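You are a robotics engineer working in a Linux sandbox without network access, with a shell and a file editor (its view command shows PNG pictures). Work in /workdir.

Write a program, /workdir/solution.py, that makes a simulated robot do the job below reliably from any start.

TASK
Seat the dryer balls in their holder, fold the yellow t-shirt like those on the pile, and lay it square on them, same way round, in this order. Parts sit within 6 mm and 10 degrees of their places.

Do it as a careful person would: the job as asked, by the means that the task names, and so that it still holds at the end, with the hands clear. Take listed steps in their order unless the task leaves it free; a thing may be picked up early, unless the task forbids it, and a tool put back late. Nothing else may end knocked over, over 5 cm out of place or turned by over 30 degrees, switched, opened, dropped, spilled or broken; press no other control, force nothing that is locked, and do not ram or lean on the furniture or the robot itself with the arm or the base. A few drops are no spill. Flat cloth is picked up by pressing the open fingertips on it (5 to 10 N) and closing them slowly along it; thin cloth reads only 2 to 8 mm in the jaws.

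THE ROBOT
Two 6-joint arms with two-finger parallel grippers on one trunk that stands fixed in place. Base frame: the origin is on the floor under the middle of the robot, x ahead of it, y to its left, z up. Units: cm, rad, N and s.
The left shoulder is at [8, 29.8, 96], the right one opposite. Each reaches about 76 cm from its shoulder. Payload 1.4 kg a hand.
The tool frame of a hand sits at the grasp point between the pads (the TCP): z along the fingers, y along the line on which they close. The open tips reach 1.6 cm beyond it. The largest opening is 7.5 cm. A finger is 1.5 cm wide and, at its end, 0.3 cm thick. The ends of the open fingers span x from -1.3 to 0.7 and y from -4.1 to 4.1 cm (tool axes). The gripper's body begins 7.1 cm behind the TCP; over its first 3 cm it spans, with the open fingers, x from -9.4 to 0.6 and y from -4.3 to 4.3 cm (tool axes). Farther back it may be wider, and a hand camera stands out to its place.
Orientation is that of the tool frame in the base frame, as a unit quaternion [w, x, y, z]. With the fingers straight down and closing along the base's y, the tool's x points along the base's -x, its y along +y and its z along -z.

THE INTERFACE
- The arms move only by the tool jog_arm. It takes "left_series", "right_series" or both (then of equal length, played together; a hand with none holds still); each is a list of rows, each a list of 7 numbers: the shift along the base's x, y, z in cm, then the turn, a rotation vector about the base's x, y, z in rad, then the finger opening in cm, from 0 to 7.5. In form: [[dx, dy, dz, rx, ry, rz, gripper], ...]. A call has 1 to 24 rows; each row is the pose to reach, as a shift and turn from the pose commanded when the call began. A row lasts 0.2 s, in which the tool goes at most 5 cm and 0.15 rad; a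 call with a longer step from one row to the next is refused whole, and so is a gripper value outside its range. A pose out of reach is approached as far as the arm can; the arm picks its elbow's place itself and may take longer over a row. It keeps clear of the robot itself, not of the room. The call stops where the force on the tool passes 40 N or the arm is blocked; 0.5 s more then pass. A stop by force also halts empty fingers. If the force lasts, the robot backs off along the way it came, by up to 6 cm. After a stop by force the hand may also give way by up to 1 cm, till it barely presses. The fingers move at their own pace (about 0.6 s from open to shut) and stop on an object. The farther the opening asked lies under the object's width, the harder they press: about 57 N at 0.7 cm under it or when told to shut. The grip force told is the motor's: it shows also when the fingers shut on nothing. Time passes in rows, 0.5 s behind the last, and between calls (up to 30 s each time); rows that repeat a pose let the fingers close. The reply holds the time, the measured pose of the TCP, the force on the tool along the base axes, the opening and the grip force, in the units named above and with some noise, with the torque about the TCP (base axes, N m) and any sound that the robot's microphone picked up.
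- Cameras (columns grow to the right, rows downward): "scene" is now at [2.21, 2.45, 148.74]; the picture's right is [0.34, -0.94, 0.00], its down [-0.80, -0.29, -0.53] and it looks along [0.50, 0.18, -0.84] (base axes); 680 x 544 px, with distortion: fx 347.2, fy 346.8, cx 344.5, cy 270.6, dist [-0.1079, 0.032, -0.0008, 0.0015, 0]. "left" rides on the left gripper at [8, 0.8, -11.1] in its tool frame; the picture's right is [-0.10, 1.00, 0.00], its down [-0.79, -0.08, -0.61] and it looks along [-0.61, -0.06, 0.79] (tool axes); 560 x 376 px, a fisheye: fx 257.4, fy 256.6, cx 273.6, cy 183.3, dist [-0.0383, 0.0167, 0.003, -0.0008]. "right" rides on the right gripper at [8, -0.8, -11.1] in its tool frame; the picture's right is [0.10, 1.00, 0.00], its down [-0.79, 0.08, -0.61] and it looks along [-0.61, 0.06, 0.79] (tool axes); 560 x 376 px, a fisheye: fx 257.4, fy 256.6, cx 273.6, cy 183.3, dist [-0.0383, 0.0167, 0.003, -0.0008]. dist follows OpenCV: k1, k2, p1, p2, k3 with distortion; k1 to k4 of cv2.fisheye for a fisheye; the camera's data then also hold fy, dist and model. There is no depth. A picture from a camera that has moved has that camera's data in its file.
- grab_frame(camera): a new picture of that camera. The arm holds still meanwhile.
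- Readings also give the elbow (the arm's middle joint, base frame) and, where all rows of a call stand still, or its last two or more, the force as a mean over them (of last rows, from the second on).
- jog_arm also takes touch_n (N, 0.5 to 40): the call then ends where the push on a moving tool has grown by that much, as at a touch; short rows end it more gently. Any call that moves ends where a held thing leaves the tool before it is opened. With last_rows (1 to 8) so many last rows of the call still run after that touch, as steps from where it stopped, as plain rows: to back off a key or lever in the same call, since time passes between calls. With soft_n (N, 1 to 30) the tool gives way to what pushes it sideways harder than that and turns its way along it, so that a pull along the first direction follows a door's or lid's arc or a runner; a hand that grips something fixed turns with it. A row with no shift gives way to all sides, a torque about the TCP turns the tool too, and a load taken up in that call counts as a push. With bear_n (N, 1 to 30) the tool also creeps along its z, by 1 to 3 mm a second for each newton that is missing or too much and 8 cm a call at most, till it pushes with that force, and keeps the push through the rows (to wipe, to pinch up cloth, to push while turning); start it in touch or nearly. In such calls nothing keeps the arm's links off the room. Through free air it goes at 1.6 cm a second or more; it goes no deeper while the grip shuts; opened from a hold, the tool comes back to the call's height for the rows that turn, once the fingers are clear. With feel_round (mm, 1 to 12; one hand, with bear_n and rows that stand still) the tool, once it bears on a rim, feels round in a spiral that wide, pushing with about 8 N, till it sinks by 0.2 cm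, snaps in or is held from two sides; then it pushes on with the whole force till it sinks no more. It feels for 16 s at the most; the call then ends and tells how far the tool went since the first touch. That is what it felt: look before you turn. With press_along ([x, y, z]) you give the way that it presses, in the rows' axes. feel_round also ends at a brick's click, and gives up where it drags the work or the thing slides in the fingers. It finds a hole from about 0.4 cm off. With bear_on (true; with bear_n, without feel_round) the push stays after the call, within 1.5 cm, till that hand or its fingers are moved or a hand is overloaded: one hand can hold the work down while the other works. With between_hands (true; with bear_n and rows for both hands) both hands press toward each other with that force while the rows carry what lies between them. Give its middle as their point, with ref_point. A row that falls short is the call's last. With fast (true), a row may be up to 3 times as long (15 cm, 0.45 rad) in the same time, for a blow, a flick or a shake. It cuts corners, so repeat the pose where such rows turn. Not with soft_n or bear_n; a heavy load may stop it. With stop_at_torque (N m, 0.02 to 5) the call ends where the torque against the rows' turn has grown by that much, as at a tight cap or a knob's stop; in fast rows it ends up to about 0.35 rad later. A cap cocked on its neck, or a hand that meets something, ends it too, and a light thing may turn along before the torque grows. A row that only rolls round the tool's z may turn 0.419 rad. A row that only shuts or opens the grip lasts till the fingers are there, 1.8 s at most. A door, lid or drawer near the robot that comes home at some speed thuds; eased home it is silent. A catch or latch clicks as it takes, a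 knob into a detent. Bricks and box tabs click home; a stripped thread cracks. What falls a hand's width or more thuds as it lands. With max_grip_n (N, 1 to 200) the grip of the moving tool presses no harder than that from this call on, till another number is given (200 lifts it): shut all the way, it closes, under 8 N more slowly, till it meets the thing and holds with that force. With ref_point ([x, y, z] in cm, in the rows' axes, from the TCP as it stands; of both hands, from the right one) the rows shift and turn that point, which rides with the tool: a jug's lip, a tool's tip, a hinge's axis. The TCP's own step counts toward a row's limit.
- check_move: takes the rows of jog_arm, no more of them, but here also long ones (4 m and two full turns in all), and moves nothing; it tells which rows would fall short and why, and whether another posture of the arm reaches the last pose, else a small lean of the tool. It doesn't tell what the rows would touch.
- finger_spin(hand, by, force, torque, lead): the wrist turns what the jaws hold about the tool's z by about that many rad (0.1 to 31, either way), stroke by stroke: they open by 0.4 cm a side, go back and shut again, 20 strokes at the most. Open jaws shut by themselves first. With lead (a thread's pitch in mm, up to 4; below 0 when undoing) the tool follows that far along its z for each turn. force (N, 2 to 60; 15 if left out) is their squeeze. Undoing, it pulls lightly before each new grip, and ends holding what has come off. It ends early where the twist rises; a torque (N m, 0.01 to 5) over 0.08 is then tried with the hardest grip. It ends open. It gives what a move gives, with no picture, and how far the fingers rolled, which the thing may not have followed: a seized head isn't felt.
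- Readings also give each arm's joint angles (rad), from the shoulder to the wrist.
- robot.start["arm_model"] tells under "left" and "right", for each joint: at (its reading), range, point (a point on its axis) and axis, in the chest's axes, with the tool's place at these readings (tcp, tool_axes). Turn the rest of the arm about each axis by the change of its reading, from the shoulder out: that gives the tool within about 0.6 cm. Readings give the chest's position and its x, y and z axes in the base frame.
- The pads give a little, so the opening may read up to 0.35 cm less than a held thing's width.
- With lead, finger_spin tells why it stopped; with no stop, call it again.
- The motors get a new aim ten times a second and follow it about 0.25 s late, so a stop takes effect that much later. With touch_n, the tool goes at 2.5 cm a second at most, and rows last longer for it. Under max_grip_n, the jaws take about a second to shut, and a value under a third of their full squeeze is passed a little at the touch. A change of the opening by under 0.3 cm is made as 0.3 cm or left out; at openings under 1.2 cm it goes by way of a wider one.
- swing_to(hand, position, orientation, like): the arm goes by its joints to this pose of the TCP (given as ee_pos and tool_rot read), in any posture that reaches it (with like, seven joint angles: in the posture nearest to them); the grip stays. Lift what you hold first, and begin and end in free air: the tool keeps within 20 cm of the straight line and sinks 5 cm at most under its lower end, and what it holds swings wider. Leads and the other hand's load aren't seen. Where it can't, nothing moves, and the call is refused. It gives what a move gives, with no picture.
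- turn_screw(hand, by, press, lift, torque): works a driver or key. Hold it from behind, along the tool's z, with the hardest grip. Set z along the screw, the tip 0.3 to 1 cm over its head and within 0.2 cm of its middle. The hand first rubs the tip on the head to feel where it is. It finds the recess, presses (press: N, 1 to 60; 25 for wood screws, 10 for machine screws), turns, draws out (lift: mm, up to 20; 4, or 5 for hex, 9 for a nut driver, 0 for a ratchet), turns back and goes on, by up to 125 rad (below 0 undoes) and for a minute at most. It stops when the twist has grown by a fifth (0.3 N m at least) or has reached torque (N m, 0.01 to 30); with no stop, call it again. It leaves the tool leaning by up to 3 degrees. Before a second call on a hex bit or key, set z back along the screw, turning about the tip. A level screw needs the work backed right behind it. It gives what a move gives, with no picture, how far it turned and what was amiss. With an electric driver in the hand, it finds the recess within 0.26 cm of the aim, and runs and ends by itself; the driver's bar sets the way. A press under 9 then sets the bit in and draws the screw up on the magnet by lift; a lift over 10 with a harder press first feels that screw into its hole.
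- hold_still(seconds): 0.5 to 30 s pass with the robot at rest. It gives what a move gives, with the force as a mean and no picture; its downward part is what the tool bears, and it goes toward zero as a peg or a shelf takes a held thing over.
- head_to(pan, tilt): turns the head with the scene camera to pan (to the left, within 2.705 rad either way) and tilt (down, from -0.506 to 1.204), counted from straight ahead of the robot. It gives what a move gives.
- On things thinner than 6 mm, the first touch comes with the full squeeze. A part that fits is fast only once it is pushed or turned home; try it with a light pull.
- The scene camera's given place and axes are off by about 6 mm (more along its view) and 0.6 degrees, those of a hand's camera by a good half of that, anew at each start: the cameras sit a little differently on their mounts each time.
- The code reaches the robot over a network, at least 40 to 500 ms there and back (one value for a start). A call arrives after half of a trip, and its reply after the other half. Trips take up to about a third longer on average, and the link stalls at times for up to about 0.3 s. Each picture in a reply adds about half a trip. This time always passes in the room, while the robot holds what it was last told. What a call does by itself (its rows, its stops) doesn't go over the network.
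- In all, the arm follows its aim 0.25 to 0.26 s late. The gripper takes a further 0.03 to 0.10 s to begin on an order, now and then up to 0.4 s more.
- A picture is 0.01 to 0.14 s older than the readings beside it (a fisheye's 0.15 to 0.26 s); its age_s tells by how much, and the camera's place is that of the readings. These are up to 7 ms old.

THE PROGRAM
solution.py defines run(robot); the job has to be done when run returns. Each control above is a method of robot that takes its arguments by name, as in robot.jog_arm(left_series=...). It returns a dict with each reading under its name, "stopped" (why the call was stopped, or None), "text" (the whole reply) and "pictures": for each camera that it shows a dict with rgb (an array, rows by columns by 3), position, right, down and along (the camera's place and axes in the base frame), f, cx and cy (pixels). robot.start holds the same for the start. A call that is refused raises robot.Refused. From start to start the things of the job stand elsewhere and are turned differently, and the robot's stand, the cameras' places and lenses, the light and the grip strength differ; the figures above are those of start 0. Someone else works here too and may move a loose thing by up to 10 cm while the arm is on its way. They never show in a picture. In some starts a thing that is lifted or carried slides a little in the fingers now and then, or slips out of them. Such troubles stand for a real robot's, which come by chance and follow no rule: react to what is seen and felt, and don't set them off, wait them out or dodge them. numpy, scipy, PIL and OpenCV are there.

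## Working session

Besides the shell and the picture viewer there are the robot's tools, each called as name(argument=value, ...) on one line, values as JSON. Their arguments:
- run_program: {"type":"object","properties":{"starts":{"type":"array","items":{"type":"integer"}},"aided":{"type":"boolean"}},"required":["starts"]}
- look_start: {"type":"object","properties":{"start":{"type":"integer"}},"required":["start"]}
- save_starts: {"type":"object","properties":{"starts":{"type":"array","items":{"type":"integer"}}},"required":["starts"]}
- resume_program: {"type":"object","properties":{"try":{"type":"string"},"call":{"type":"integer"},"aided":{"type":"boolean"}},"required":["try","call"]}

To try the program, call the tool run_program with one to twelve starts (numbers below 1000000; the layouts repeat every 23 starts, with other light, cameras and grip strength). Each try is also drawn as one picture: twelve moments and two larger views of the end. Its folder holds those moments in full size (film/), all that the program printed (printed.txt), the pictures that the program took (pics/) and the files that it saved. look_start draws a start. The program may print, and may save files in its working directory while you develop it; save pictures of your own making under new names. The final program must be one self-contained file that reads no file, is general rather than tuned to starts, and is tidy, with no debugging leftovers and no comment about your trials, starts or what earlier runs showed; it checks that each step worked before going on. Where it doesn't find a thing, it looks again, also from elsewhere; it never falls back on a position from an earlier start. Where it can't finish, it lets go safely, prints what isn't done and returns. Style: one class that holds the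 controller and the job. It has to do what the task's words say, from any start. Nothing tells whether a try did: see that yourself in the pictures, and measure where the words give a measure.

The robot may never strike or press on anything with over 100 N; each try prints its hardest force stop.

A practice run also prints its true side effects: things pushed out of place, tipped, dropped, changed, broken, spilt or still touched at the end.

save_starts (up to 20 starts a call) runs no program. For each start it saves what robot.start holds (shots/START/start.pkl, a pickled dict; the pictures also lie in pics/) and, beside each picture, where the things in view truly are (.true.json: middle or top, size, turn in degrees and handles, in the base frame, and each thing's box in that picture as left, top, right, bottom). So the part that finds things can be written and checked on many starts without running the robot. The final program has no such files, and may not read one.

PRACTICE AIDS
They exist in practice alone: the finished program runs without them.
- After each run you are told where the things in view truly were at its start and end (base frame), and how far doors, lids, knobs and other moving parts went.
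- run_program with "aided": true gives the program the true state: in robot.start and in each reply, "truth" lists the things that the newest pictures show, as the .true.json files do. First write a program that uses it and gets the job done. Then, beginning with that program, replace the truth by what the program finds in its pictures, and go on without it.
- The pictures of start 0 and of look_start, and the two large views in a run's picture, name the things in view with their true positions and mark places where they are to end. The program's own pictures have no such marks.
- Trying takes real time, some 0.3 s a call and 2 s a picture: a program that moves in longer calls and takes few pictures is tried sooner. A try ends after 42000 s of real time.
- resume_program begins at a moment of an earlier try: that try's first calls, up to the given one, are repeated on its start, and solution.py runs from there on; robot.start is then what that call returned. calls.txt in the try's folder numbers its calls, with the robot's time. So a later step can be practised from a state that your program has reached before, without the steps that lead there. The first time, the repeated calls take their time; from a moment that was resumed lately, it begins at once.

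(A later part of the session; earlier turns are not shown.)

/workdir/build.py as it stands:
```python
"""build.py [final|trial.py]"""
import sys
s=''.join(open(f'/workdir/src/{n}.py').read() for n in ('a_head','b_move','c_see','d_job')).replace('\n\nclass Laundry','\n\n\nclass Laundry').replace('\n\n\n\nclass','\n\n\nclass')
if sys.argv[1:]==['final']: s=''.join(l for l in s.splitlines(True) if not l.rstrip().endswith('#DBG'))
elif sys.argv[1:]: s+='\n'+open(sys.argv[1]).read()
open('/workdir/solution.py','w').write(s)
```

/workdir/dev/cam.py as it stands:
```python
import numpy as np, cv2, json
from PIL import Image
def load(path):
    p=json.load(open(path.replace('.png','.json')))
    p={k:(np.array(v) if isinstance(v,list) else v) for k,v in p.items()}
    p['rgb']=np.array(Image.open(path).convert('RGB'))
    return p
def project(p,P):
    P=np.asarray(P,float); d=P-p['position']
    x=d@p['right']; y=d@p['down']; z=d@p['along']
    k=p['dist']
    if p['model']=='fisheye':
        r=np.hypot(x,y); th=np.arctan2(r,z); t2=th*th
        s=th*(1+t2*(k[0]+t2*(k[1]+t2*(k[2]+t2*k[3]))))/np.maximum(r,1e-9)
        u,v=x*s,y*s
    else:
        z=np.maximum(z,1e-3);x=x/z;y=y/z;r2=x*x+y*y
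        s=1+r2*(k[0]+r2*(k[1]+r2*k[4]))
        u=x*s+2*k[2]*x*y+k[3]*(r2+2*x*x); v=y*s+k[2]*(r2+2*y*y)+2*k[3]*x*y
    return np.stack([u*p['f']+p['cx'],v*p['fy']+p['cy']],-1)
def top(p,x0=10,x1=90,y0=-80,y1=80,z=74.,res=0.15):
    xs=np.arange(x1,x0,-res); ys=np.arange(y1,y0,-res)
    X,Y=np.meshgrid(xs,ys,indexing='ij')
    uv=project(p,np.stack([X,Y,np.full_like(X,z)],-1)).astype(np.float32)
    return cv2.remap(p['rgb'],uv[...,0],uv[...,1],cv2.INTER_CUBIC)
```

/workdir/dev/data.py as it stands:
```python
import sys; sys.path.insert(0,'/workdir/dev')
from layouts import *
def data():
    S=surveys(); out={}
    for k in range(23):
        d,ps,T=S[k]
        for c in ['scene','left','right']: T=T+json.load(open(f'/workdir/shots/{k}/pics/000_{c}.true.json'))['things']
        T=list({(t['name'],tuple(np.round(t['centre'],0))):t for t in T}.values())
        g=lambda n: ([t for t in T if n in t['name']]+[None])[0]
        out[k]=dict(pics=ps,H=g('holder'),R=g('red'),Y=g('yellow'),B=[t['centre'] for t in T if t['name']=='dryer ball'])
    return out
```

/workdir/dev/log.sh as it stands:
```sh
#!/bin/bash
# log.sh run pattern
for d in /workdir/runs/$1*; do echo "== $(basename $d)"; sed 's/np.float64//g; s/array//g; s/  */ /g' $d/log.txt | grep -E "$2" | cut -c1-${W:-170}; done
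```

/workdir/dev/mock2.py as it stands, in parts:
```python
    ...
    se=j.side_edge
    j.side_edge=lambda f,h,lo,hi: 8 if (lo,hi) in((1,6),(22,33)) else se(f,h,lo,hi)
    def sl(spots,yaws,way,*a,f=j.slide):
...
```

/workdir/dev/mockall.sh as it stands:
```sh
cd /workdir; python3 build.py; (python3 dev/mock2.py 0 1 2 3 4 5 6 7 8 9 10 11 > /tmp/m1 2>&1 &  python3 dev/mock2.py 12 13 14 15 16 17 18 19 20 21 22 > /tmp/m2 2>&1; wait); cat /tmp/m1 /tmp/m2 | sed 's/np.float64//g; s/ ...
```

```bash
cd /workdir; sed -i 's/in((1,6),(22,33))/in((1,7),(24,32))/; s/s.n\[.left_opening.\]==3/s.n["left_opening"]==2/' dev/mock2.py; time ST=1 bash dev/mockall.sh
```

```text
 0; LANE 6.0 gap -1.5 hem 65.0 edge 31.8 reach 62.3; fold_sideleft stance [(7, 36, 42), (-49, 43, 43)] gap 5.0 cost 85.3; fold_in_half stance [(-50, 28, 28), (60, 28, 31)] gap 5.0 cost 68.6; fold_in_half SLIDE {'left': ([52.1, 11.2]), 'right': ([53.1, -0.4])} [4.2 0.4] 0.0; fold_in_half stance [(-70, 28, 28), (80, 28, 32)] gap 5.2 cost 62.7;
 1; LANE -10.0 gap 1.5 hem 63.0 edge 26.4 reach 62.2; fold_sideleft SLIDE {'right': ([ 58.6, -11. ]), 'left': ([35.5, -6.9])} [0. 6.5] 0.0; fold_in_half stance [(-70, 28, 28), (80, 28, 28)] gap 5.2 cost 62.7;
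 2; LANE -10.0 gap 1.8 hem 64.0 edge 31.2 reach 63.1; fold_sideleft SLIDE {'right': ([ 59.7, -11. ]), 'left': ([36.6, -6.9])} [0. 7.] 0.0; fold_in_half stance [(-50, 20, 23), (60, 36, 36)] gap 5.0 cost 67.8; fold_in_half SLIDE {'left': ([51.1, 2.2]), 'right': ([52.1, -9.4])} [4.6 0.4] 0.0; fold_in_half stance [(-70, 28, 28), (80, 28, 28)] gap 5.2 cost 62.7;
 3; LANE -2.0 gap 1.1 hem 64.0 edge 30.4 reach 59.9; fold_in_half stance [(-50, 28, 28), (60, 28, 28)] gap 5.0 cost 62.7; fold_in_half SLIDE {'left': ([51.1, 3.2]), 'right': ([52.1, -8.4])} [3.9 0.4] 0.0; fold_in_half stance [(-70, 28, 28), (80, 28, 30)] gap 5.2 cost 62.7;
 4; LANE -13.0 gap 0.8 hem 58.0 edge 22.8 reach 59.3; fold_sideleft SLIDE {'right': ([ 53.7, -14. ]), 'left': ([30.6, -9.9])} [0. 6.5] 0.0; fold_in_half stance [(-50, 20, 20), (60, 36, 36)] gap 5.0 cost 67.8; fold_in_half SLIDE {'left': ([45.1, -1.4]), 'right': ([ 46.1, -13. ])} [3.4 0.3] 0.0; fold_in_half stance [(-70, 28, 30), (80, 28, 28)] gap 5.2 cost 62.7;
 5; LANE -2.0 gap 4.0 hem 66.0 edge 32.4 reach 61.8; fold_sideright stance [(15, 36, 39), (-54, 50, 50)] gap 4.7 cost 76.8; fold_in_half stance [(-50, 28, 28), (60, 28, 28)] gap 5.0 cost 62.7; fold_in_half SLIDE {'left': ([53.1, 3.2]), 'right': ([54.1, -8.4])} [3.9 0.4] 0.0; fold_in_half stance [(-70, 28, 28), (80, 28, 30)] gap 5.2 cost 62.7;
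 6; LANE -4.0 gap 1.3 hem 63.0 edge 26.8 reach 59.7; fold_in_half stance [(-70, 28, 28), (80, 28, 28)] gap 5.2 cost 62.7;
 7; LANE 0.0 gap 4.9 hem 63.0 edge 20.8 reach 58.3; fold_in_half stance [(-70, 28, 28), (80, 28, 30)] gap 5.2 cost 62.7;
 8; LANE -18.0 gap 0.6 hem 60.0 edge 26.4 reach 63.7; fold_sideleft SLIDE {'right': ([ 55.7, -19. ]), 'left': ([ 32.6, -14.9])} [ 0. 12.5] 0.0; fold_in_half stance [(-50, 20, 20), (60, 36, 36)] gap 5.0 cost 67.8; fold_in_half SLIDE {'left': ([47.1, -0.4]), 'right': ([ 48.1, -12. ])} [3.8 0.3] 0.0; fold_in_half stance [(-70, 28, 30), (80, 28, 28)] gap 5.2 cost 62.7;
 9; LANE -8.0 gap 1.4 hem 65.0 edge 36.2 reach 63.1; fold_sideleft SLIDE {'right': ([60.7, -9. ]), 'left': ([37.6, -4.9])} [0. 5.5] 0.0; fold_in_half stance [(-50, 28, 34), (60, 28, 33)] gap 5.0 cost 62.7; fold_in_half SLIDE {'left': ([52.1, 2.6]), 'right': ([53.1, -9. ])} [8.6 0.8] 0.0; fold_in_half stance [(-70, 28, 28), (80, 20, 22)] gap 3.5 cost 62.5;
 10; LANE 10.0 gap 1.2 hem 63.0 edge 22.2 reach 62.2; fold_in_half stance [(-70, 28, 28), (80, 28, 37)] gap 5.2 cost 62.7;
 11; LANE -2.0 gap 2.0 hem 63.0 edge 20.2 reach 59.0; fold_in_half stance [(-70, 28, 28), (80, 28, 30)] gap 5.2 cost 62.7;
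 12; LANE -15.0 gap -5.1 hem 61.0 edge 27.0 reach 62.9; fold_sideleft stance [(-2, 36, 49), (43, 36, 36)] gap 5.7 cost 112.1; fold_sideleft SLIDE {'right': ([ 56.6, -16. ]), 'left': ([ 33.5, -11.9])} [0. 7.5] 0.0; fold_in_half stance [(-50, 20, 23), (60, 36, 36)] gap 5.0 cost 67.8; fold_in_half SLIDE {'left': ([48.1, -2.4]), 'right': ([ 49.1, -14. ])} [3.4 0.3] 0.0; fold_in_half stance [(-70, 28, 33), (80, 28, 28)] gap 5.2 cost 62.7; LOW fold_in_half left 0.6;
 13; LANE -2.0 gap 3.5 hem 63.0 edge 27.8 reach 59.0; fold_in_half stance [(-50, 28, 28), (60, 28, 28)] gap 5.0 cost 62.7; fold_in_half SLIDE {'left': ([50.1, 3.2]), 'right': ([51.1, -8.4])} [2.3 0.2] 0.0; fold_in_half stance [(-70, 28, 28), (80, 28, 28)] gap 5.2 cost 62.7;
 14; LANE 2.0 gap 2.3 hem 66.0 edge 31.6 reach 61.8; fold_sideleft stance [(18, 36, 39), (-51, 43, 43)] gap 4.1 cost 76.2; fold_in_half stance [(-50, 28, 28), (60, 28, 28)] gap 5.0 cost 62.7; fold_in_half SLIDE {'left': ([53.1, 7.2]), 'right': ([54.1, -4.4])} [3.1 0.3] 0.0; fold_in_half stance [(-70, 28, 28), (80, 20, 24)] gap 3.5 cost 62.2;
 15; LANE -2.0 gap 4.1 hem 66.0 edge 31.8 reach 61.8; fold_sideright stance [(15, 36, 39), (-54, 50, 50)] gap 4.7 cost 76.8; fold_in_half stance [(-50, 28, 28), (60, 28, 28)] gap 5.0 cost 62.7; fold_in_half SLIDE {'left': ([53.1, 3.2]), 'right': ([54.1, -8.4])} [3.3 0.3] 0.0; fold_in_half stance [(-70, 28, 28), (80, 28, 28)] gap 5.2 cost 62.7;
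 16; LANE -2.0 gap 4.1 hem 63.0 edge 26.6 reach 59.0; fold_in_half stance [(-70, 20, 25), (80, 28, 28)] gap 4.3 cost 50.6;
 17; LANE 0.0 gap 7.5 hem 63.0 edge 26.4 reach 58.3; fold_in_half stance [(-70, 28, 28), (80, 28, 30)] gap 5.2 cost 62.7;
 18; LANE -4.0 gap 1.3 hem 59.0 edge 21.2 reach 56.0; fold_in_half stance [(-50, 28, 28), (60, 28, 28)] gap 5.0 cost 62.7; fold_in_half SLIDE {'left': ([46.1, 1.2]), 'right': ([ 47.1, -10.4])} [2.5 0.2] 0.0; fold_in_half stance [(-70, 28, 28), (80, 28, 28)] gap 5.2 cost 62.7;
 19; LANE 0.0 gap 8.2 hem 65.0 edge 31.0 reach 60.3; fold_sideleft stance [(17, 36, 39), (-53, 50, 50)] gap 4.6 cost 76.8; fold_in_half stance [(-50, 28, 28), (60, 28, 28)] gap 3.7 cost 74.9; fold_in_half SLIDE {'left': ([52.1, 5.2]), 'right': ([53.1, -6.4])} [3.5 0.3] 0.0; fold_in_half stance [(-70, 28, 28), (80, 28, 32)] gap 3.9 cost 71.4;
 20; LANE 0.0 gap 6.0 hem 63.0 edge 22.2 reach 58.3; fold_in_half stance [(-70, 28, 28), (80, 28, 30)] gap 5.2 cost 62.7;
 21; LANE -3.0 gap 1.2 hem 65.0 edge 30.8 reach 61.2; fold_in_half stance [(-50, 28, 28), (60, 28, 28)] gap 5.0 cost 62.7; fold_in_half SLIDE {'left': ([52.1, 2.2]), 'right': ([53.1, -9.4])} [3.3 0.3] 0.0; fold_in_half stance [(-70, 28, 28), (80, 28, 28)] gap 5.2 cost 62.7;
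 22; LANE -5.0 gap 1.7 hem 66.0 edge 32.0 reach 62.9; fold_sideleft stance [(-7, 36, 42), (47, 36, 36)] gap 4.4 cost 81.3; fold_sideright stance [(12, 36, 36), (-56, 50, 50)] gap 3.9 cost 86.5; fold_in_half stance [(-50, 28, 28), (60, 28, 28)] gap 5.0 cost 62.7; fold_in_half SLIDE {'left': ([53.1, 0.2]), 'right': ([ 54.1, -11.4])} [3.5 0.3] 0.0; fold_in_half stance [(-70, 28, 30), (80, 28, 28)] gap 5.2 cost 62.7;
real	1m1.782s
user	1m56.261s
sys	0m2.155s
```

run_program(starts=[346,347,348,351,352,355,356,358,359,362,363,366], aided=true)

```text
start 346: the program ran to its end; ended at 370 s after 173 calls; force stops 0; side effects: none; picture: runs/043_start346/film.png
truly, at the start (base frame, cm): ball holder middle [52.7, 18.2, 75.0], turned -144.0 degrees; dryer ball middle [51.1, -11.4, 76.3], turned -2.0 degrees; dryer ball middle [35.4, -5.5, 76.3], turned -89.0 degrees; dryer ball middle [41.3, -13.4, 76.3], turned -111.0 degrees; yellow t-shirt middle [52.0, -30.7, 76.4], its own corners (two of the hem, then the upper outer ends) [[49.7, -29.1, 74.2], [44.4, -26.0, 74.3], [46.2, -24.6, 74.4], [58.6, -33.5, 74.1]], the middle of its top edge [49.2, -19.0, 74.2], 26% lying open
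truly, at the end (base frame, cm): ball holder middle [52.7, 18.2, 75.0], turned -144.0 degrees; dryer ball middle [49.3, 23.5, 76.9], turned 45.0 degrees; dryer ball middle [56.1, 13.1, 77.0], turned -59.0 degrees; dryer ball middle [52.3, 18.4, 76.9], turned -81.0 degrees; yellow t-shirt middle [50.3, -69.4, 79.1], its own corners (two of the hem, then the upper outer ends) [[51.7, -58.2, 79.6], [55.3, -71.4, 78.2], [59.1, -70.9, 78.6], [48.6, -67.4, 79.0]], the middle of its top edge [45.7, -64.1, 80.3], 29% lying open
Done.

start 347: the program ran to its end; ended at 371 s after 189 calls; force stops 0; side effects: none; picture: runs/043_start347/film.png
truly, at the start (base frame, cm): ball holder middle [49.6, 23.3, 75.0], turned -36.0 degrees; dryer ball middle [50.0, -5.3, 76.3], turned 62.0 degrees; dryer ball middle [37.8, 4.1, 76.3], turned 170.0 degrees; dryer ball middle [41.6, -15.1, 76.3], turned 166.0 degrees; yellow t-shirt middle [57.6, -24.0, 76.4], its own corners (two of the hem, then the upper outer ends) [[56.2, -21.6, 74.2], [52.6, -16.6, 74.3], [54.8, -16.0, 74.4], [62.5, -29.3, 74.1]], the middle of its top edge [60.0, -12.3, 74.2], 26% lying open
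truly, at the end (base frame, cm): ball holder middle [49.6, 23.3, 75.0], turned -36.0 degrees; dryer ball middle [49.9, 23.3, 76.9], turned 139.0 degrees; dryer ball middle [53.7, 28.4, 77.0], turned -131.0 degrees; dryer ball middle [46.2, 18.3, 76.9], turned -114.0 degrees; yellow t-shirt middle [64.1, -59.0, 80.2], its own corners (two of the hem, then the upper outer ends) [[74.6, -57.1, 78.6], [67.9, -64.2, 78.9], [64.2, -61.2, 80.9], [65.1, -56.9, 78.6]], the middle of its top edge [71.4, -63.0, 79.5], 22% lying open
Done.

start 348: the program ran to its end; ended at 371 s after 181 calls; force stops 0; side effects: none; picture: runs/043_start348/film.png
truly, at the start (base frame, cm): ball holder middle [53.6, 25.4, 75.0], turned -124.0 degrees; dryer ball middle [59.9, 0.9, 76.3], turned -140.0 degrees; dryer ball middle [50.2, 3.8, 76.3], turned 8.0 degrees; dryer ball middle [45.0, -27.5, 76.3], turned 131.0 degrees; yellow t-shirt middle [52.9, -17.7, 76.4], its own corners (two of the hem, then the upper outer ends) [[51.9, -15.1, 74.2], [49.2, -9.5, 74.3], [51.4, -9.3, 74.4], [56.9, -23.6, 74.1]], the middle of its top edge [57.1, -6.4, 74.2], 26% lying open
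truly, at the end (base frame, cm): ball holder middle [53.6, 25.4, 75.0], turned -124.0 degrees; dryer ball middle [53.6, 25.2, 77.0], turned -98.0 degrees; dryer ball middle [58.7, 22.1, 77.0], turned 69.0 degrees; dryer ball middle [47.8, 29.0, 77.0], turned -162.0 degrees; yellow t-shirt middle [47.9, -52.8, 78.8], its own corners (two of the hem, then the upper outer ends) [[56.8, -45.4, 77.6], [57.0, -63.3, 80.3], [45.5, -60.3, 79.6], [47.0, -54.8, 78.7]], the middle of its top edge [57.0, -50.0, 78.8], 32% lying open
Done.

start 351: the program ran to its end; ended at 279 s after 150 calls; force stops 0; side effects: none; picture: runs/043_start351/film.png
truly, at the start (base frame, cm): ball holder middle [43.5, 30.4, 75.0], turned -22.0 degrees; dryer ball middle [53.6, 14.6, 76.3], turned -42.0 degrees; dryer ball middle [37.3, 13.4, 76.3], turned -91.0 degrees; dryer ball middle [43.4, -32.1, 76.3], turned -60.0 degrees; yellow t-shirt middle [49.7, -7.2, 76.4], its own corners (two of the hem, then the upper outer ends) [[47.6, -5.4, 74.2], [42.7, -1.7, 74.3], [44.6, -0.4, 74.4], [56.0, -10.8, 74.1]], the middle of its top edge [48.4, 4.7, 74.2], 26% lying open
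truly, at the end (base frame, cm): ball holder middle [43.5, 30.4, 75.0], turned -22.0 degrees; dryer ball middle [43.6, 30.2, 76.9], turned 8.0 degrees; dryer ball middle [46.3, 36.2, 77.0], turned -32.0 degrees; dryer ball middle [41.3, 24.7, 76.9], turned 66.0 degrees; yellow t-shirt middle [54.1, -51.2, 79.3], its own corners (two of the hem, then the upper outer ends) [[63.2, -43.8, 79.1], [64.7, -54.9, 79.5], [53.9, -56.3, 78.9], [55.8, -51.4, 80.4]], the middle of its top edge [61.0, -49.9, 78.9], 31% lying open
Done.

start 352: the program ran to its end; ended at 318 s after 153 calls; force stops 0; side effects: none; picture: runs/043_start352/film.png
truly, at the start (base frame, cm): ball holder middle [38.6, 32.9, 75.0], turned -94.0 degrees; dryer ball middle [36.4, 8.0, 76.3], turned 66.0 degrees; dryer ball middle [26.4, -9.2, 76.3], turned 34.0 degrees; dryer ball middle [39.4, -36.5, 76.3], turned 66.0 degrees; yellow t-shirt middle [44.9, -20.0, 76.4], its own corners (two of the hem, then the upper outer ends) [[43.3, -17.8, 74.2], [39.2, -13.1, 74.3], [41.4, -12.4, 74.4], [50.3, -24.8, 74.1]], the middle of its top edge [46.1, -8.1, 74.2], 27% lying open; folded red t-shirt middle [44.1, -52.0, 77.0], turned -86.0 degrees
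truly, at the end (base frame, cm): ball holder middle [38.6, 32.9, 75.0], turned -94.0 degrees; dryer ball middle [45.4, 32.6, 76.9], turned 104.0 degrees; dryer ball middle [39.0, 33.0, 77.0], turned 101.0 degrees; dryer ball middle [32.7, 33.5, 77.0], turned -174.0 degrees; yellow t-shirt middle [43.4, -52.5, 79.9], its own corners (two of the hem, then the upper outer ends) [[52.5, -47.0, 79.6], [53.5, -57.3, 79.2], [40.4, -58.1, 79.7], [44.5, -49.9, 78.8]], the middle of its top edge [50.6, -52.3, 78.6], 24% lying open; folded red t-shirt middle [44.1, -52.0, 77.0], turned -86.0 degrees; folded teal t-shirt middle [44.8, -52.6, 75.0], turned -89.0 degrees
Done.

start 355: the program ran to its end; ended at 330 s after 178 calls; force stops 0; side effects: none; picture: runs/043_start355/film.png
truly, at the start (base frame, cm): ball holder middle [34.2, 61.7, 75.0], turned 10.0 degrees; dryer ball middle [46.9, 40.7, 76.3], turned 149.0 degrees; dryer ball middle [35.7, 27.8, 76.3], turned 156.0 degrees; dryer ball middle [33.1, 0.3, 76.3], turned 122.0 degrees; yellow t-shirt middle [44.5, 13.8, 76.4], its own corners (two of the hem, then the upper outer ends) [[42.3, 15.5, 74.2], [37.3, 19.1, 74.3], [39.2, 20.4, 74.4], [50.8, 10.4, 74.1]], the middle of its top edge [42.8, 25.6, 74.2], 26% lying open; folded red t-shirt middle [41.8, -24.9, 77.0], turned -106.0 degrees; folded teal t-shirt middle [41.9, -25.7, 75.0], turned -109.0 degrees
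truly, at the end (base frame, cm): ball holder middle [33.7, 61.9, 75.0], turned 10.0 degrees; dryer ball middle [34.7, 55.8, 76.9], turned -162.0 degrees; dryer ball middle [33.0, 68.5, 76.9], turned -136.0 degrees; dryer ball middle [34.1, 61.8, 76.9], turned -122.0 degrees; yellow t-shirt middle [41.3, -26.0, 79.8], its own corners (two of the hem, then the upper outer ends) [[51.6, -24.9, 80.2], [43.9, -35.0, 78.1], [45.3, -27.3, 78.7], [39.7, -19.9, 79.5]], the middle of its top edge [50.8, -25.5, 80.0], 26% lying open; folded red t-shirt middle [41.8, -24.9, 77.0], turned -106.0 degrees; folded teal t-shirt middle [41.9, -25.7, 75.0], turned -109.0 degrees
Done.

start 356: the program ran to its end; ended at 297 s after 157 calls; force stops 0; side effects: none; picture: runs/043_start356/film.png
truly, at the start (base frame, cm): ball holder middle [46.2, 25.7, 75.0], turned 48.0 degrees; dryer ball middle [30.3, 7.5, 76.3], turned 116.0 degrees; dryer ball middle [29.5, -3.2, 76.3], turned -178.0 degrees; dryer ball middle [25.2, -26.8, 76.3], turned 162.0 degrees; yellow t-shirt middle [41.0, -22.5, 76.4], its own corners (two of the hem, then the upper outer ends) [[39.3, -20.3, 74.2], [35.1, -15.7, 74.3], [37.2, -14.9, 74.4], [46.5, -27.1, 74.1]], the middle of its top edge [41.8, -10.5, 74.2], 26% lying open; folded red t-shirt middle [38.0, -48.9, 77.0], turned -97.0 degrees; folded teal t-shirt middle [38.4, -49.6, 75.0], turned -100.0 degrees
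truly, at the end (base frame, cm): ball holder middle [46.2, 25.7, 75.0], turned 48.0 degrees; dryer ball middle [51.1, 21.1, 76.9], turned 147.0 degrees; dryer ball middle [46.5, 25.6, 76.9], turned -131.0 degrees; dryer ball middle [41.9, 29.8, 77.0], turned -110.0 degrees; yellow t-shirt middle [34.4, -46.3, 79.5], its own corners (two of the hem, then the upper outer ends) [[45.3, -41.0, 78.5], [38.8, -58.0, 76.9], [36.9, -50.8, 80.5], [38.4, -45.8, 80.3]], the middle of its top edge [42.9, -42.2, 80.1], 29% lying open; folded red t-shirt middle [38.0, -48.9, 77.0], turned -97.0 degrees; folded teal t-shirt middle [38.4, -49.6, 75.0], turned -100.0 degrees
Done.

start 358: the program ran to its end; ended at 279 s after 159 calls; force stops 0; side effects: none; picture: runs/043_start358/film.png
truly, at the start (base frame, cm): ball holder middle [44.6, 28.8, 75.0], turned 76.0 degrees; dryer ball middle [51.5, 11.7, 76.3], turned -100.0 degrees; dryer ball middle [38.1, 8.1, 76.3], turned 146.0 degrees; dryer ball middle [45.3, -23.7, 76.3], turned 152.0 degrees; yellow t-shirt middle [54.1, -10.9, 76.4], its own corners (two of the hem, then the upper outer ends) [[52.5, -8.6, 74.2], [48.6, -3.9, 74.3], [50.7, -3.1, 74.4], [59.3, -15.8, 74.1]], the middle of its top edge [55.6, 1.0, 74.2], 26% lying open
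truly, at the end (base frame, cm): ball holder middle [44.6, 28.8, 75.0], turned 76.0 degrees; dryer ball middle [44.6, 28.8, 76.9], turned -81.0 degrees; dryer ball middle [51.3, 27.2, 76.9], turned 176.0 degrees; dryer ball middle [38.7, 30.4, 76.9], turned -125.0 degrees; yellow t-shirt middle [48.9, -34.9, 76.9], its own corners (two of the hem, then the upper outer ends) [[59.9, -27.7, 75.2], [61.6, -44.1, 78.8], [40.0, -54.1, 74.3], [54.2, -34.2, 78.7]], the middle of its top edge [55.6, -38.1, 78.6], 45% lying open
Done.

start 359: the program ran to its end; ended at 334 s after 171 calls; force stops 0; side effects: none; picture: runs/043_start359/film.png
truly, at the start (base frame, cm): ball holder middle [55.8, 51.6, 75.0], turned -50.0 degrees; dryer ball middle [46.0, 35.5, 76.3], turned -163.0 degrees; dryer ball middle [54.8, 30.3, 76.3], turned 37.0 degrees; dryer ball middle [38.5, -1.4, 76.3], turned 133.0 degrees; yellow t-shirt middle [54.0, 3.4, 76.4], its own corners (two of the hem, then the upper outer ends) [[51.8, 5.2, 74.2], [46.7, 8.6, 74.3], [48.5, 9.9, 74.4], [60.5, 0.3, 74.1]], the middle of its top edge [51.9, 15.2, 74.2], 26% lying open; folded red t-shirt middle [47.1, -32.6, 77.0], turned -74.0 degrees; folded teal t-shirt middle [47.8, -32.7, 75.0], turned -77.0 degrees
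truly, at the end (base frame, cm): ball holder middle [55.8, 51.8, 75.0], turned -49.0 degrees; dryer ball middle [60.9, 56.2, 77.0], turned -138.0 degrees; dryer ball middle [50.9, 47.9, 76.9], turned 58.0 degrees; dryer ball middle [55.3, 51.8, 77.0], turned -159.0 degrees; yellow t-shirt middle [50.7, 0.6, 74.9], its own corners (two of the hem, then the upper outer ends) [[69.4, 9.6, 75.8], [70.0, -6.3, 74.2], [41.7, -10.9, 74.1], [41.0, 4.2, 76.4]], the middle of its top edge [33.6, -1.6, 74.2], 52% lying open; folded red t-shirt middle [47.1, -32.6, 77.0], turned -74.0 degrees; folded teal t-shirt middle [47.8, -32.7, 75.0], turned -77.0 degrees
Not done: fold the t-shirt, lay it on the pile; the t-shirt does not fold in half.

start 362: the program ran to its end; ended at 353 s after 148 calls; force stops 0; side effects: none; picture: runs/043_start362/film.png
truly, at the start (base frame, cm): ball holder middle [57.8, 27.0, 75.0], turned 88.0 degrees; dryer ball middle [38.3, -1.8, 76.3], turned -165.0 degrees; dryer ball middle [33.6, -12.8, 76.3], turned 135.0 degrees; dryer ball middle [35.8, -39.4, 76.3], turned -76.0 degrees; yellow t-shirt middle [51.7, -12.7, 76.4], its own corners (two of the hem, then the upper outer ends) [[50.1, -10.4, 74.2], [46.3, -5.5, 74.3], [48.5, -4.8, 74.4], [56.8, -17.7, 74.1]], the middle of its top edge [53.4, -0.8, 74.2], 26% lying open
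truly, at the end (base frame, cm): ball holder middle [57.8, 27.0, 75.0], turned 88.0 degrees; dryer ball middle [63.8, 26.6, 77.0], turned -118.0 degrees; dryer ball middle [58.0, 26.6, 76.9], turned -171.0 degrees; dryer ball middle [51.0, 27.4, 77.0], turned 34.0 degrees; yellow t-shirt middle [38.9, -61.9, 79.5], its own corners (two of the hem, then the upper outer ends) [[48.8, -52.8, 79.6], [46.5, -67.4, 78.6], [35.2, -67.1, 79.2], [37.4, -59.6, 79.0]], the middle of its top edge [46.9, -62.7, 78.8], 27% lying open; folded red t-shirt middle [40.1, -59.0, 77.0], turned -88.0 degrees; folded teal t-shirt middle [40.8, -59.6, 75.0], turned -91.0 degrees
Done.

start 363: the program ran to its end; ended at 278 s after 155 calls; force stops 0; side effects: none; picture: runs/043_start363/film.png
truly, at the start (base frame, cm): ball holder middle [50.2, 24.3, 75.0], turned -41.0 degrees; dryer ball middle [32.4, 28.7, 76.3], turned -172.0 degrees; dryer ball middle [29.2, 15.5, 76.3], turned 5.0 degrees; dryer ball middle [34.8, -17.5, 76.3], turned 44.0 degrees; yellow t-shirt middle [47.8, -5.2, 76.4], its own corners (two of the hem, then the upper outer ends) [[46.2, -3.0, 74.2], [42.1, 1.7, 74.3], [44.3, 2.5, 74.4], [53.2, -10.0, 74.1]], the middle of its top edge [49.0, 6.7, 74.2], 27% lying open; folded red t-shirt middle [50.9, -39.3, 77.0], turned -90.0 degrees
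truly, at the end (base frame, cm): ball holder middle [50.2, 24.3, 75.0], turned -41.0 degrees; dryer ball middle [54.8, 29.1, 77.0], turned -155.0 degrees; dryer ball middle [50.6, 24.2, 76.9], turned 50.0 degrees; dryer ball middle [46.4, 19.4, 77.0], turned 138.0 degrees; yellow t-shirt middle [49.9, -40.7, 78.5], its own corners (two of the hem, then the upper outer ends) [[56.5, -27.1, 75.1], [59.4, -48.8, 74.3], [53.7, -48.3, 79.8], [46.3, -31.0, 77.6]], the middle of its top edge [57.9, -40.7, 79.0], 38% lying open
Done.

start 366: the program ran to its end; ended at 338 s after 177 calls; force stops 0; side effects: none; picture: runs/043_start366/film.png
truly, at the start (base frame, cm): ball holder middle [56.8, 26.1, 75.0], turned 6.0 degrees; dryer ball middle [47.6, 3.5, 76.3], turned 20.0 degrees; dryer ball middle [53.1, -6.4, 76.3], turned 97.0 degrees; dryer ball middle [41.2, -32.4, 76.3], turned -66.0 degrees; yellow t-shirt middle [57.5, -27.0, 76.4], its own corners (two of the hem, then the upper outer ends) [[56.7, -24.4, 74.2], [54.5, -18.6, 74.3], [56.8, -18.6, 74.4], [61.0, -33.3, 74.1]], the middle of its top edge [62.7, -16.2, 74.2], 26% lying open
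truly, at the end (base frame, cm): ball holder middle [56.8, 26.0, 75.0], turned 6.0 degrees; dryer ball middle [57.1, 19.9, 77.0], turned 10.0 degrees; dryer ball middle [56.4, 26.3, 77.0], turned 100.0 degrees; dryer ball middle [55.8, 32.8, 77.0], turned -24.0 degrees; yellow t-shirt middle [54.7, -56.6, 78.1], its own corners (two of the hem, then the upper outer ends) [[61.6, -50.2, 79.0], [64.8, -61.2, 77.4], [54.3, -66.8, 75.1], [53.5, -42.8, 74.2]], the middle of its top edge [63.6, -55.0, 78.8], 35% lying open
Done.
```

```bash
cd /workdir; S=300 C=4 python3 dev/packs.py 043
```

```text
(no output)
```

View /tmp/a.png

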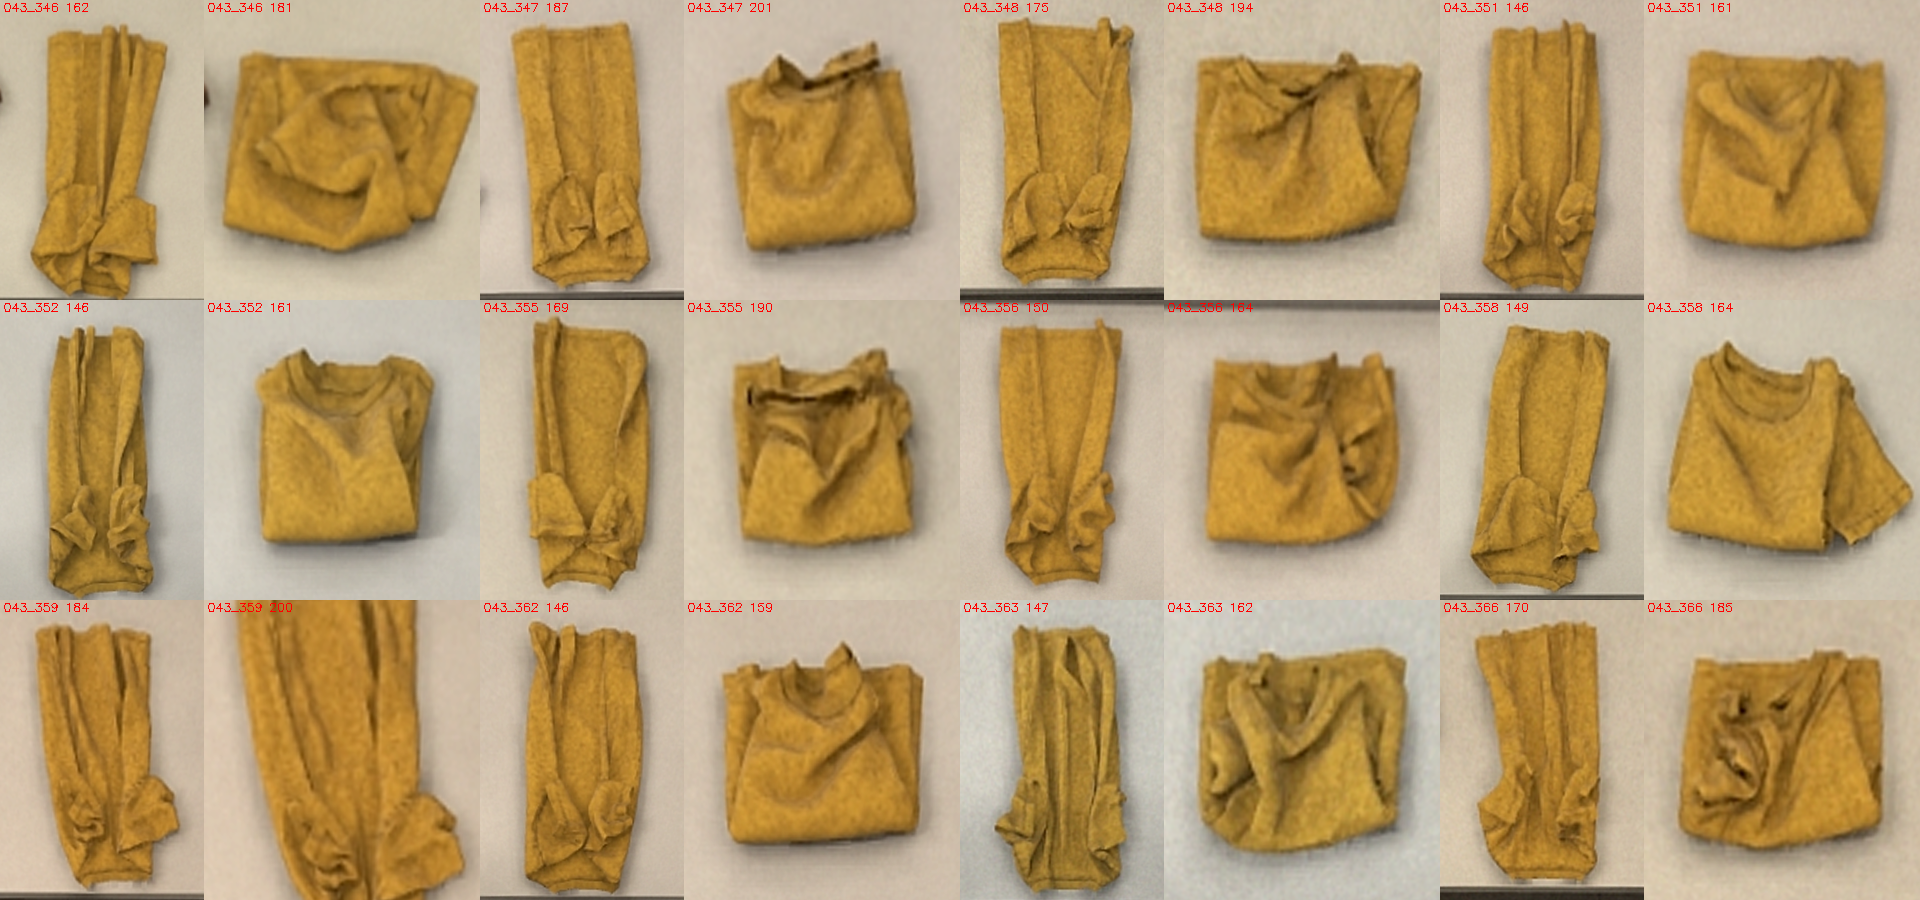

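```bash
cd /workdir; S=230 C=8 D=44 P='[2,3,4,-1]' python3 dev/ends.py 043; W=220 dev/log.sh 043 'WATCH|RESULT|DRAG'
```

```text
== 043_start346
DRAG [ 43.8 -10.2] [ 49.4 -75.9] turn 49.95 lift 18
WATCH [3. 4.6] 40.57 24.2 23.7 short 5.5 aside 10.47
WATCH [-1.4 1.5] -14.56 19.14 24.87 short 0.35 aside -4.79
WATCH [-1.4 1.2] -19.72 19.86 25.07 short 0.16 aside -6.08
RESULT [-0.1 -1.1] 7.61 18.41 21.16
== 043_start347
DRAG [ 46.4 -11.2] [ 56.2 -61.9] turn -16.0 lift 20
WATCH [ 2.4 -2.7] -18.43 19.54 18.84 short -0.1 aside -3.01
WATCH [ 2.7 -3.7] -8.35 18.17 19.79 short -0.58 aside 0.11
RESULT [ 2.5 -3.6] -8.23 18.6 19.8
== 043_start348
DRAG [47.2 -8.4] [ 45.4 -62.2] turn -0.5 lift 15.5
WATCH [-0.2 2.9] 9.47 20.72 22.62 short 2.44 aside 1.66
WATCH [-2.6 1.4] 5.47 20.96 22.4 short -0.06 aside -0.03
RESULT [-2.6 1.4] 5.66 20.93 22.43
== 043_start351
DRAG [ 42.6 -11. ] [ 47.8 -58.3] turn 13.48 lift 15.5
WATCH [ 0.1 -0.3] -2.23 19.51 20.58 short -0.16 aside -0.42
RESULT [ 0.1 -0.7] 0.0 19.94 20.72
== 043_start352
DRAG [43.6 -4. ] [ 38.5 -58. ] turn 4.91 lift 18
WATCH [1.5 0.3] 1.74 19.52 17.78 short 1.32 aside 0.84
WATCH [ 0.5 -0.4] 1.39 20.16 18.28 short 0.07 aside 0.68
RESULT [ 0.5 -0.5] 1.42 19.42 18.45
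== 043_start355
DRAG [45.2 -2.2] [ 32. -28.9] turn -19.49 lift 18
WATCH [ 1.4 -0.5] -2.63 18.24 16.25 short 0.69 aside -0.0
WATCH [ 1. -0.9] -0.98 18.54 16.46 short 0.07 aside 0.42
RESULT [ 0.8 -1.4] -0.97 18.79 17.39
== 043_start356
DRAG [46.8 -8.4] [ 30. -53.4] turn -6.89 lift 20
WATCH [0.1 2.9] 21.86 20.36 20.44 short 2.29 aside 4.84
WATCH [-2.2 2.4] -10.54 17.64 22.65 short 0.38 aside -4.37
WATCH [-1.7 1.6] 24.43 20.41 22.27 short 0.11 aside 5.24
RESULT [-2.9 1.8] 12.21 20.42 22.5
== 043_start358
DRAG [ 46.4 -10. ] [ 46.3 -48.4] turn -4.29 lift 18
WATCH [-0.4 7.8] 31.48 28.87 30.19 short 5.94 aside 5.73
WATCH [-3. 5.8] 23.01 28.17 30.05 short 2.88 aside 3.08
WATCH [-4.9 4.7] 14.1 28.09 29.97 short 0.83 aside 0.32
RESULT [-5.5 4.7] 5.58 27.42 28.13
== 043_start359
== 043_start362
DRAG [44.2 -8.4] [ 33.2 -69.8] turn 2.66 lift 20
WATCH [-0.2 -1.5] -1.8 19.16 20.69 short -1.27 aside -0.03
RESULT [-0.2 -1.6] -2.24 19.1 20.72
== 043_start363
DRAG [ 44.6 -14.4] [ 46.3 -47.8] turn -0.03 lift 15.5
WATCH [0.3 2.9] -15.39 22.6 24.29 short 2.54 aside -4.79
WATCH [-0.5 1. ] -13.85 23.41 26.03 short 0.47 aside -4.11
WATCH [0.2 0.3] 28.66 20.18 27.04 short 0.31 aside 7.48
RESULT [-0.3 0.4] 6.62 19.49 26.31
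== 043_start366
DRAG [45.8 -9.6] [ 46. -60.3] turn -2.33 lift 15.5
WATCH [0.5 2.7] -14.74 23.61 27.21 short 2.4 aside -4.5
WATCH [-0.2 -0.5] -17.09 24.87 27.73 short -0.53 aside -4.41
WATCH [ 0.2 -1.3] -18.35 26.72 27.52 short -0.95 aside -4.33
RESULT [ 0.5 -0.5] -9.17 24.39 26.27
```

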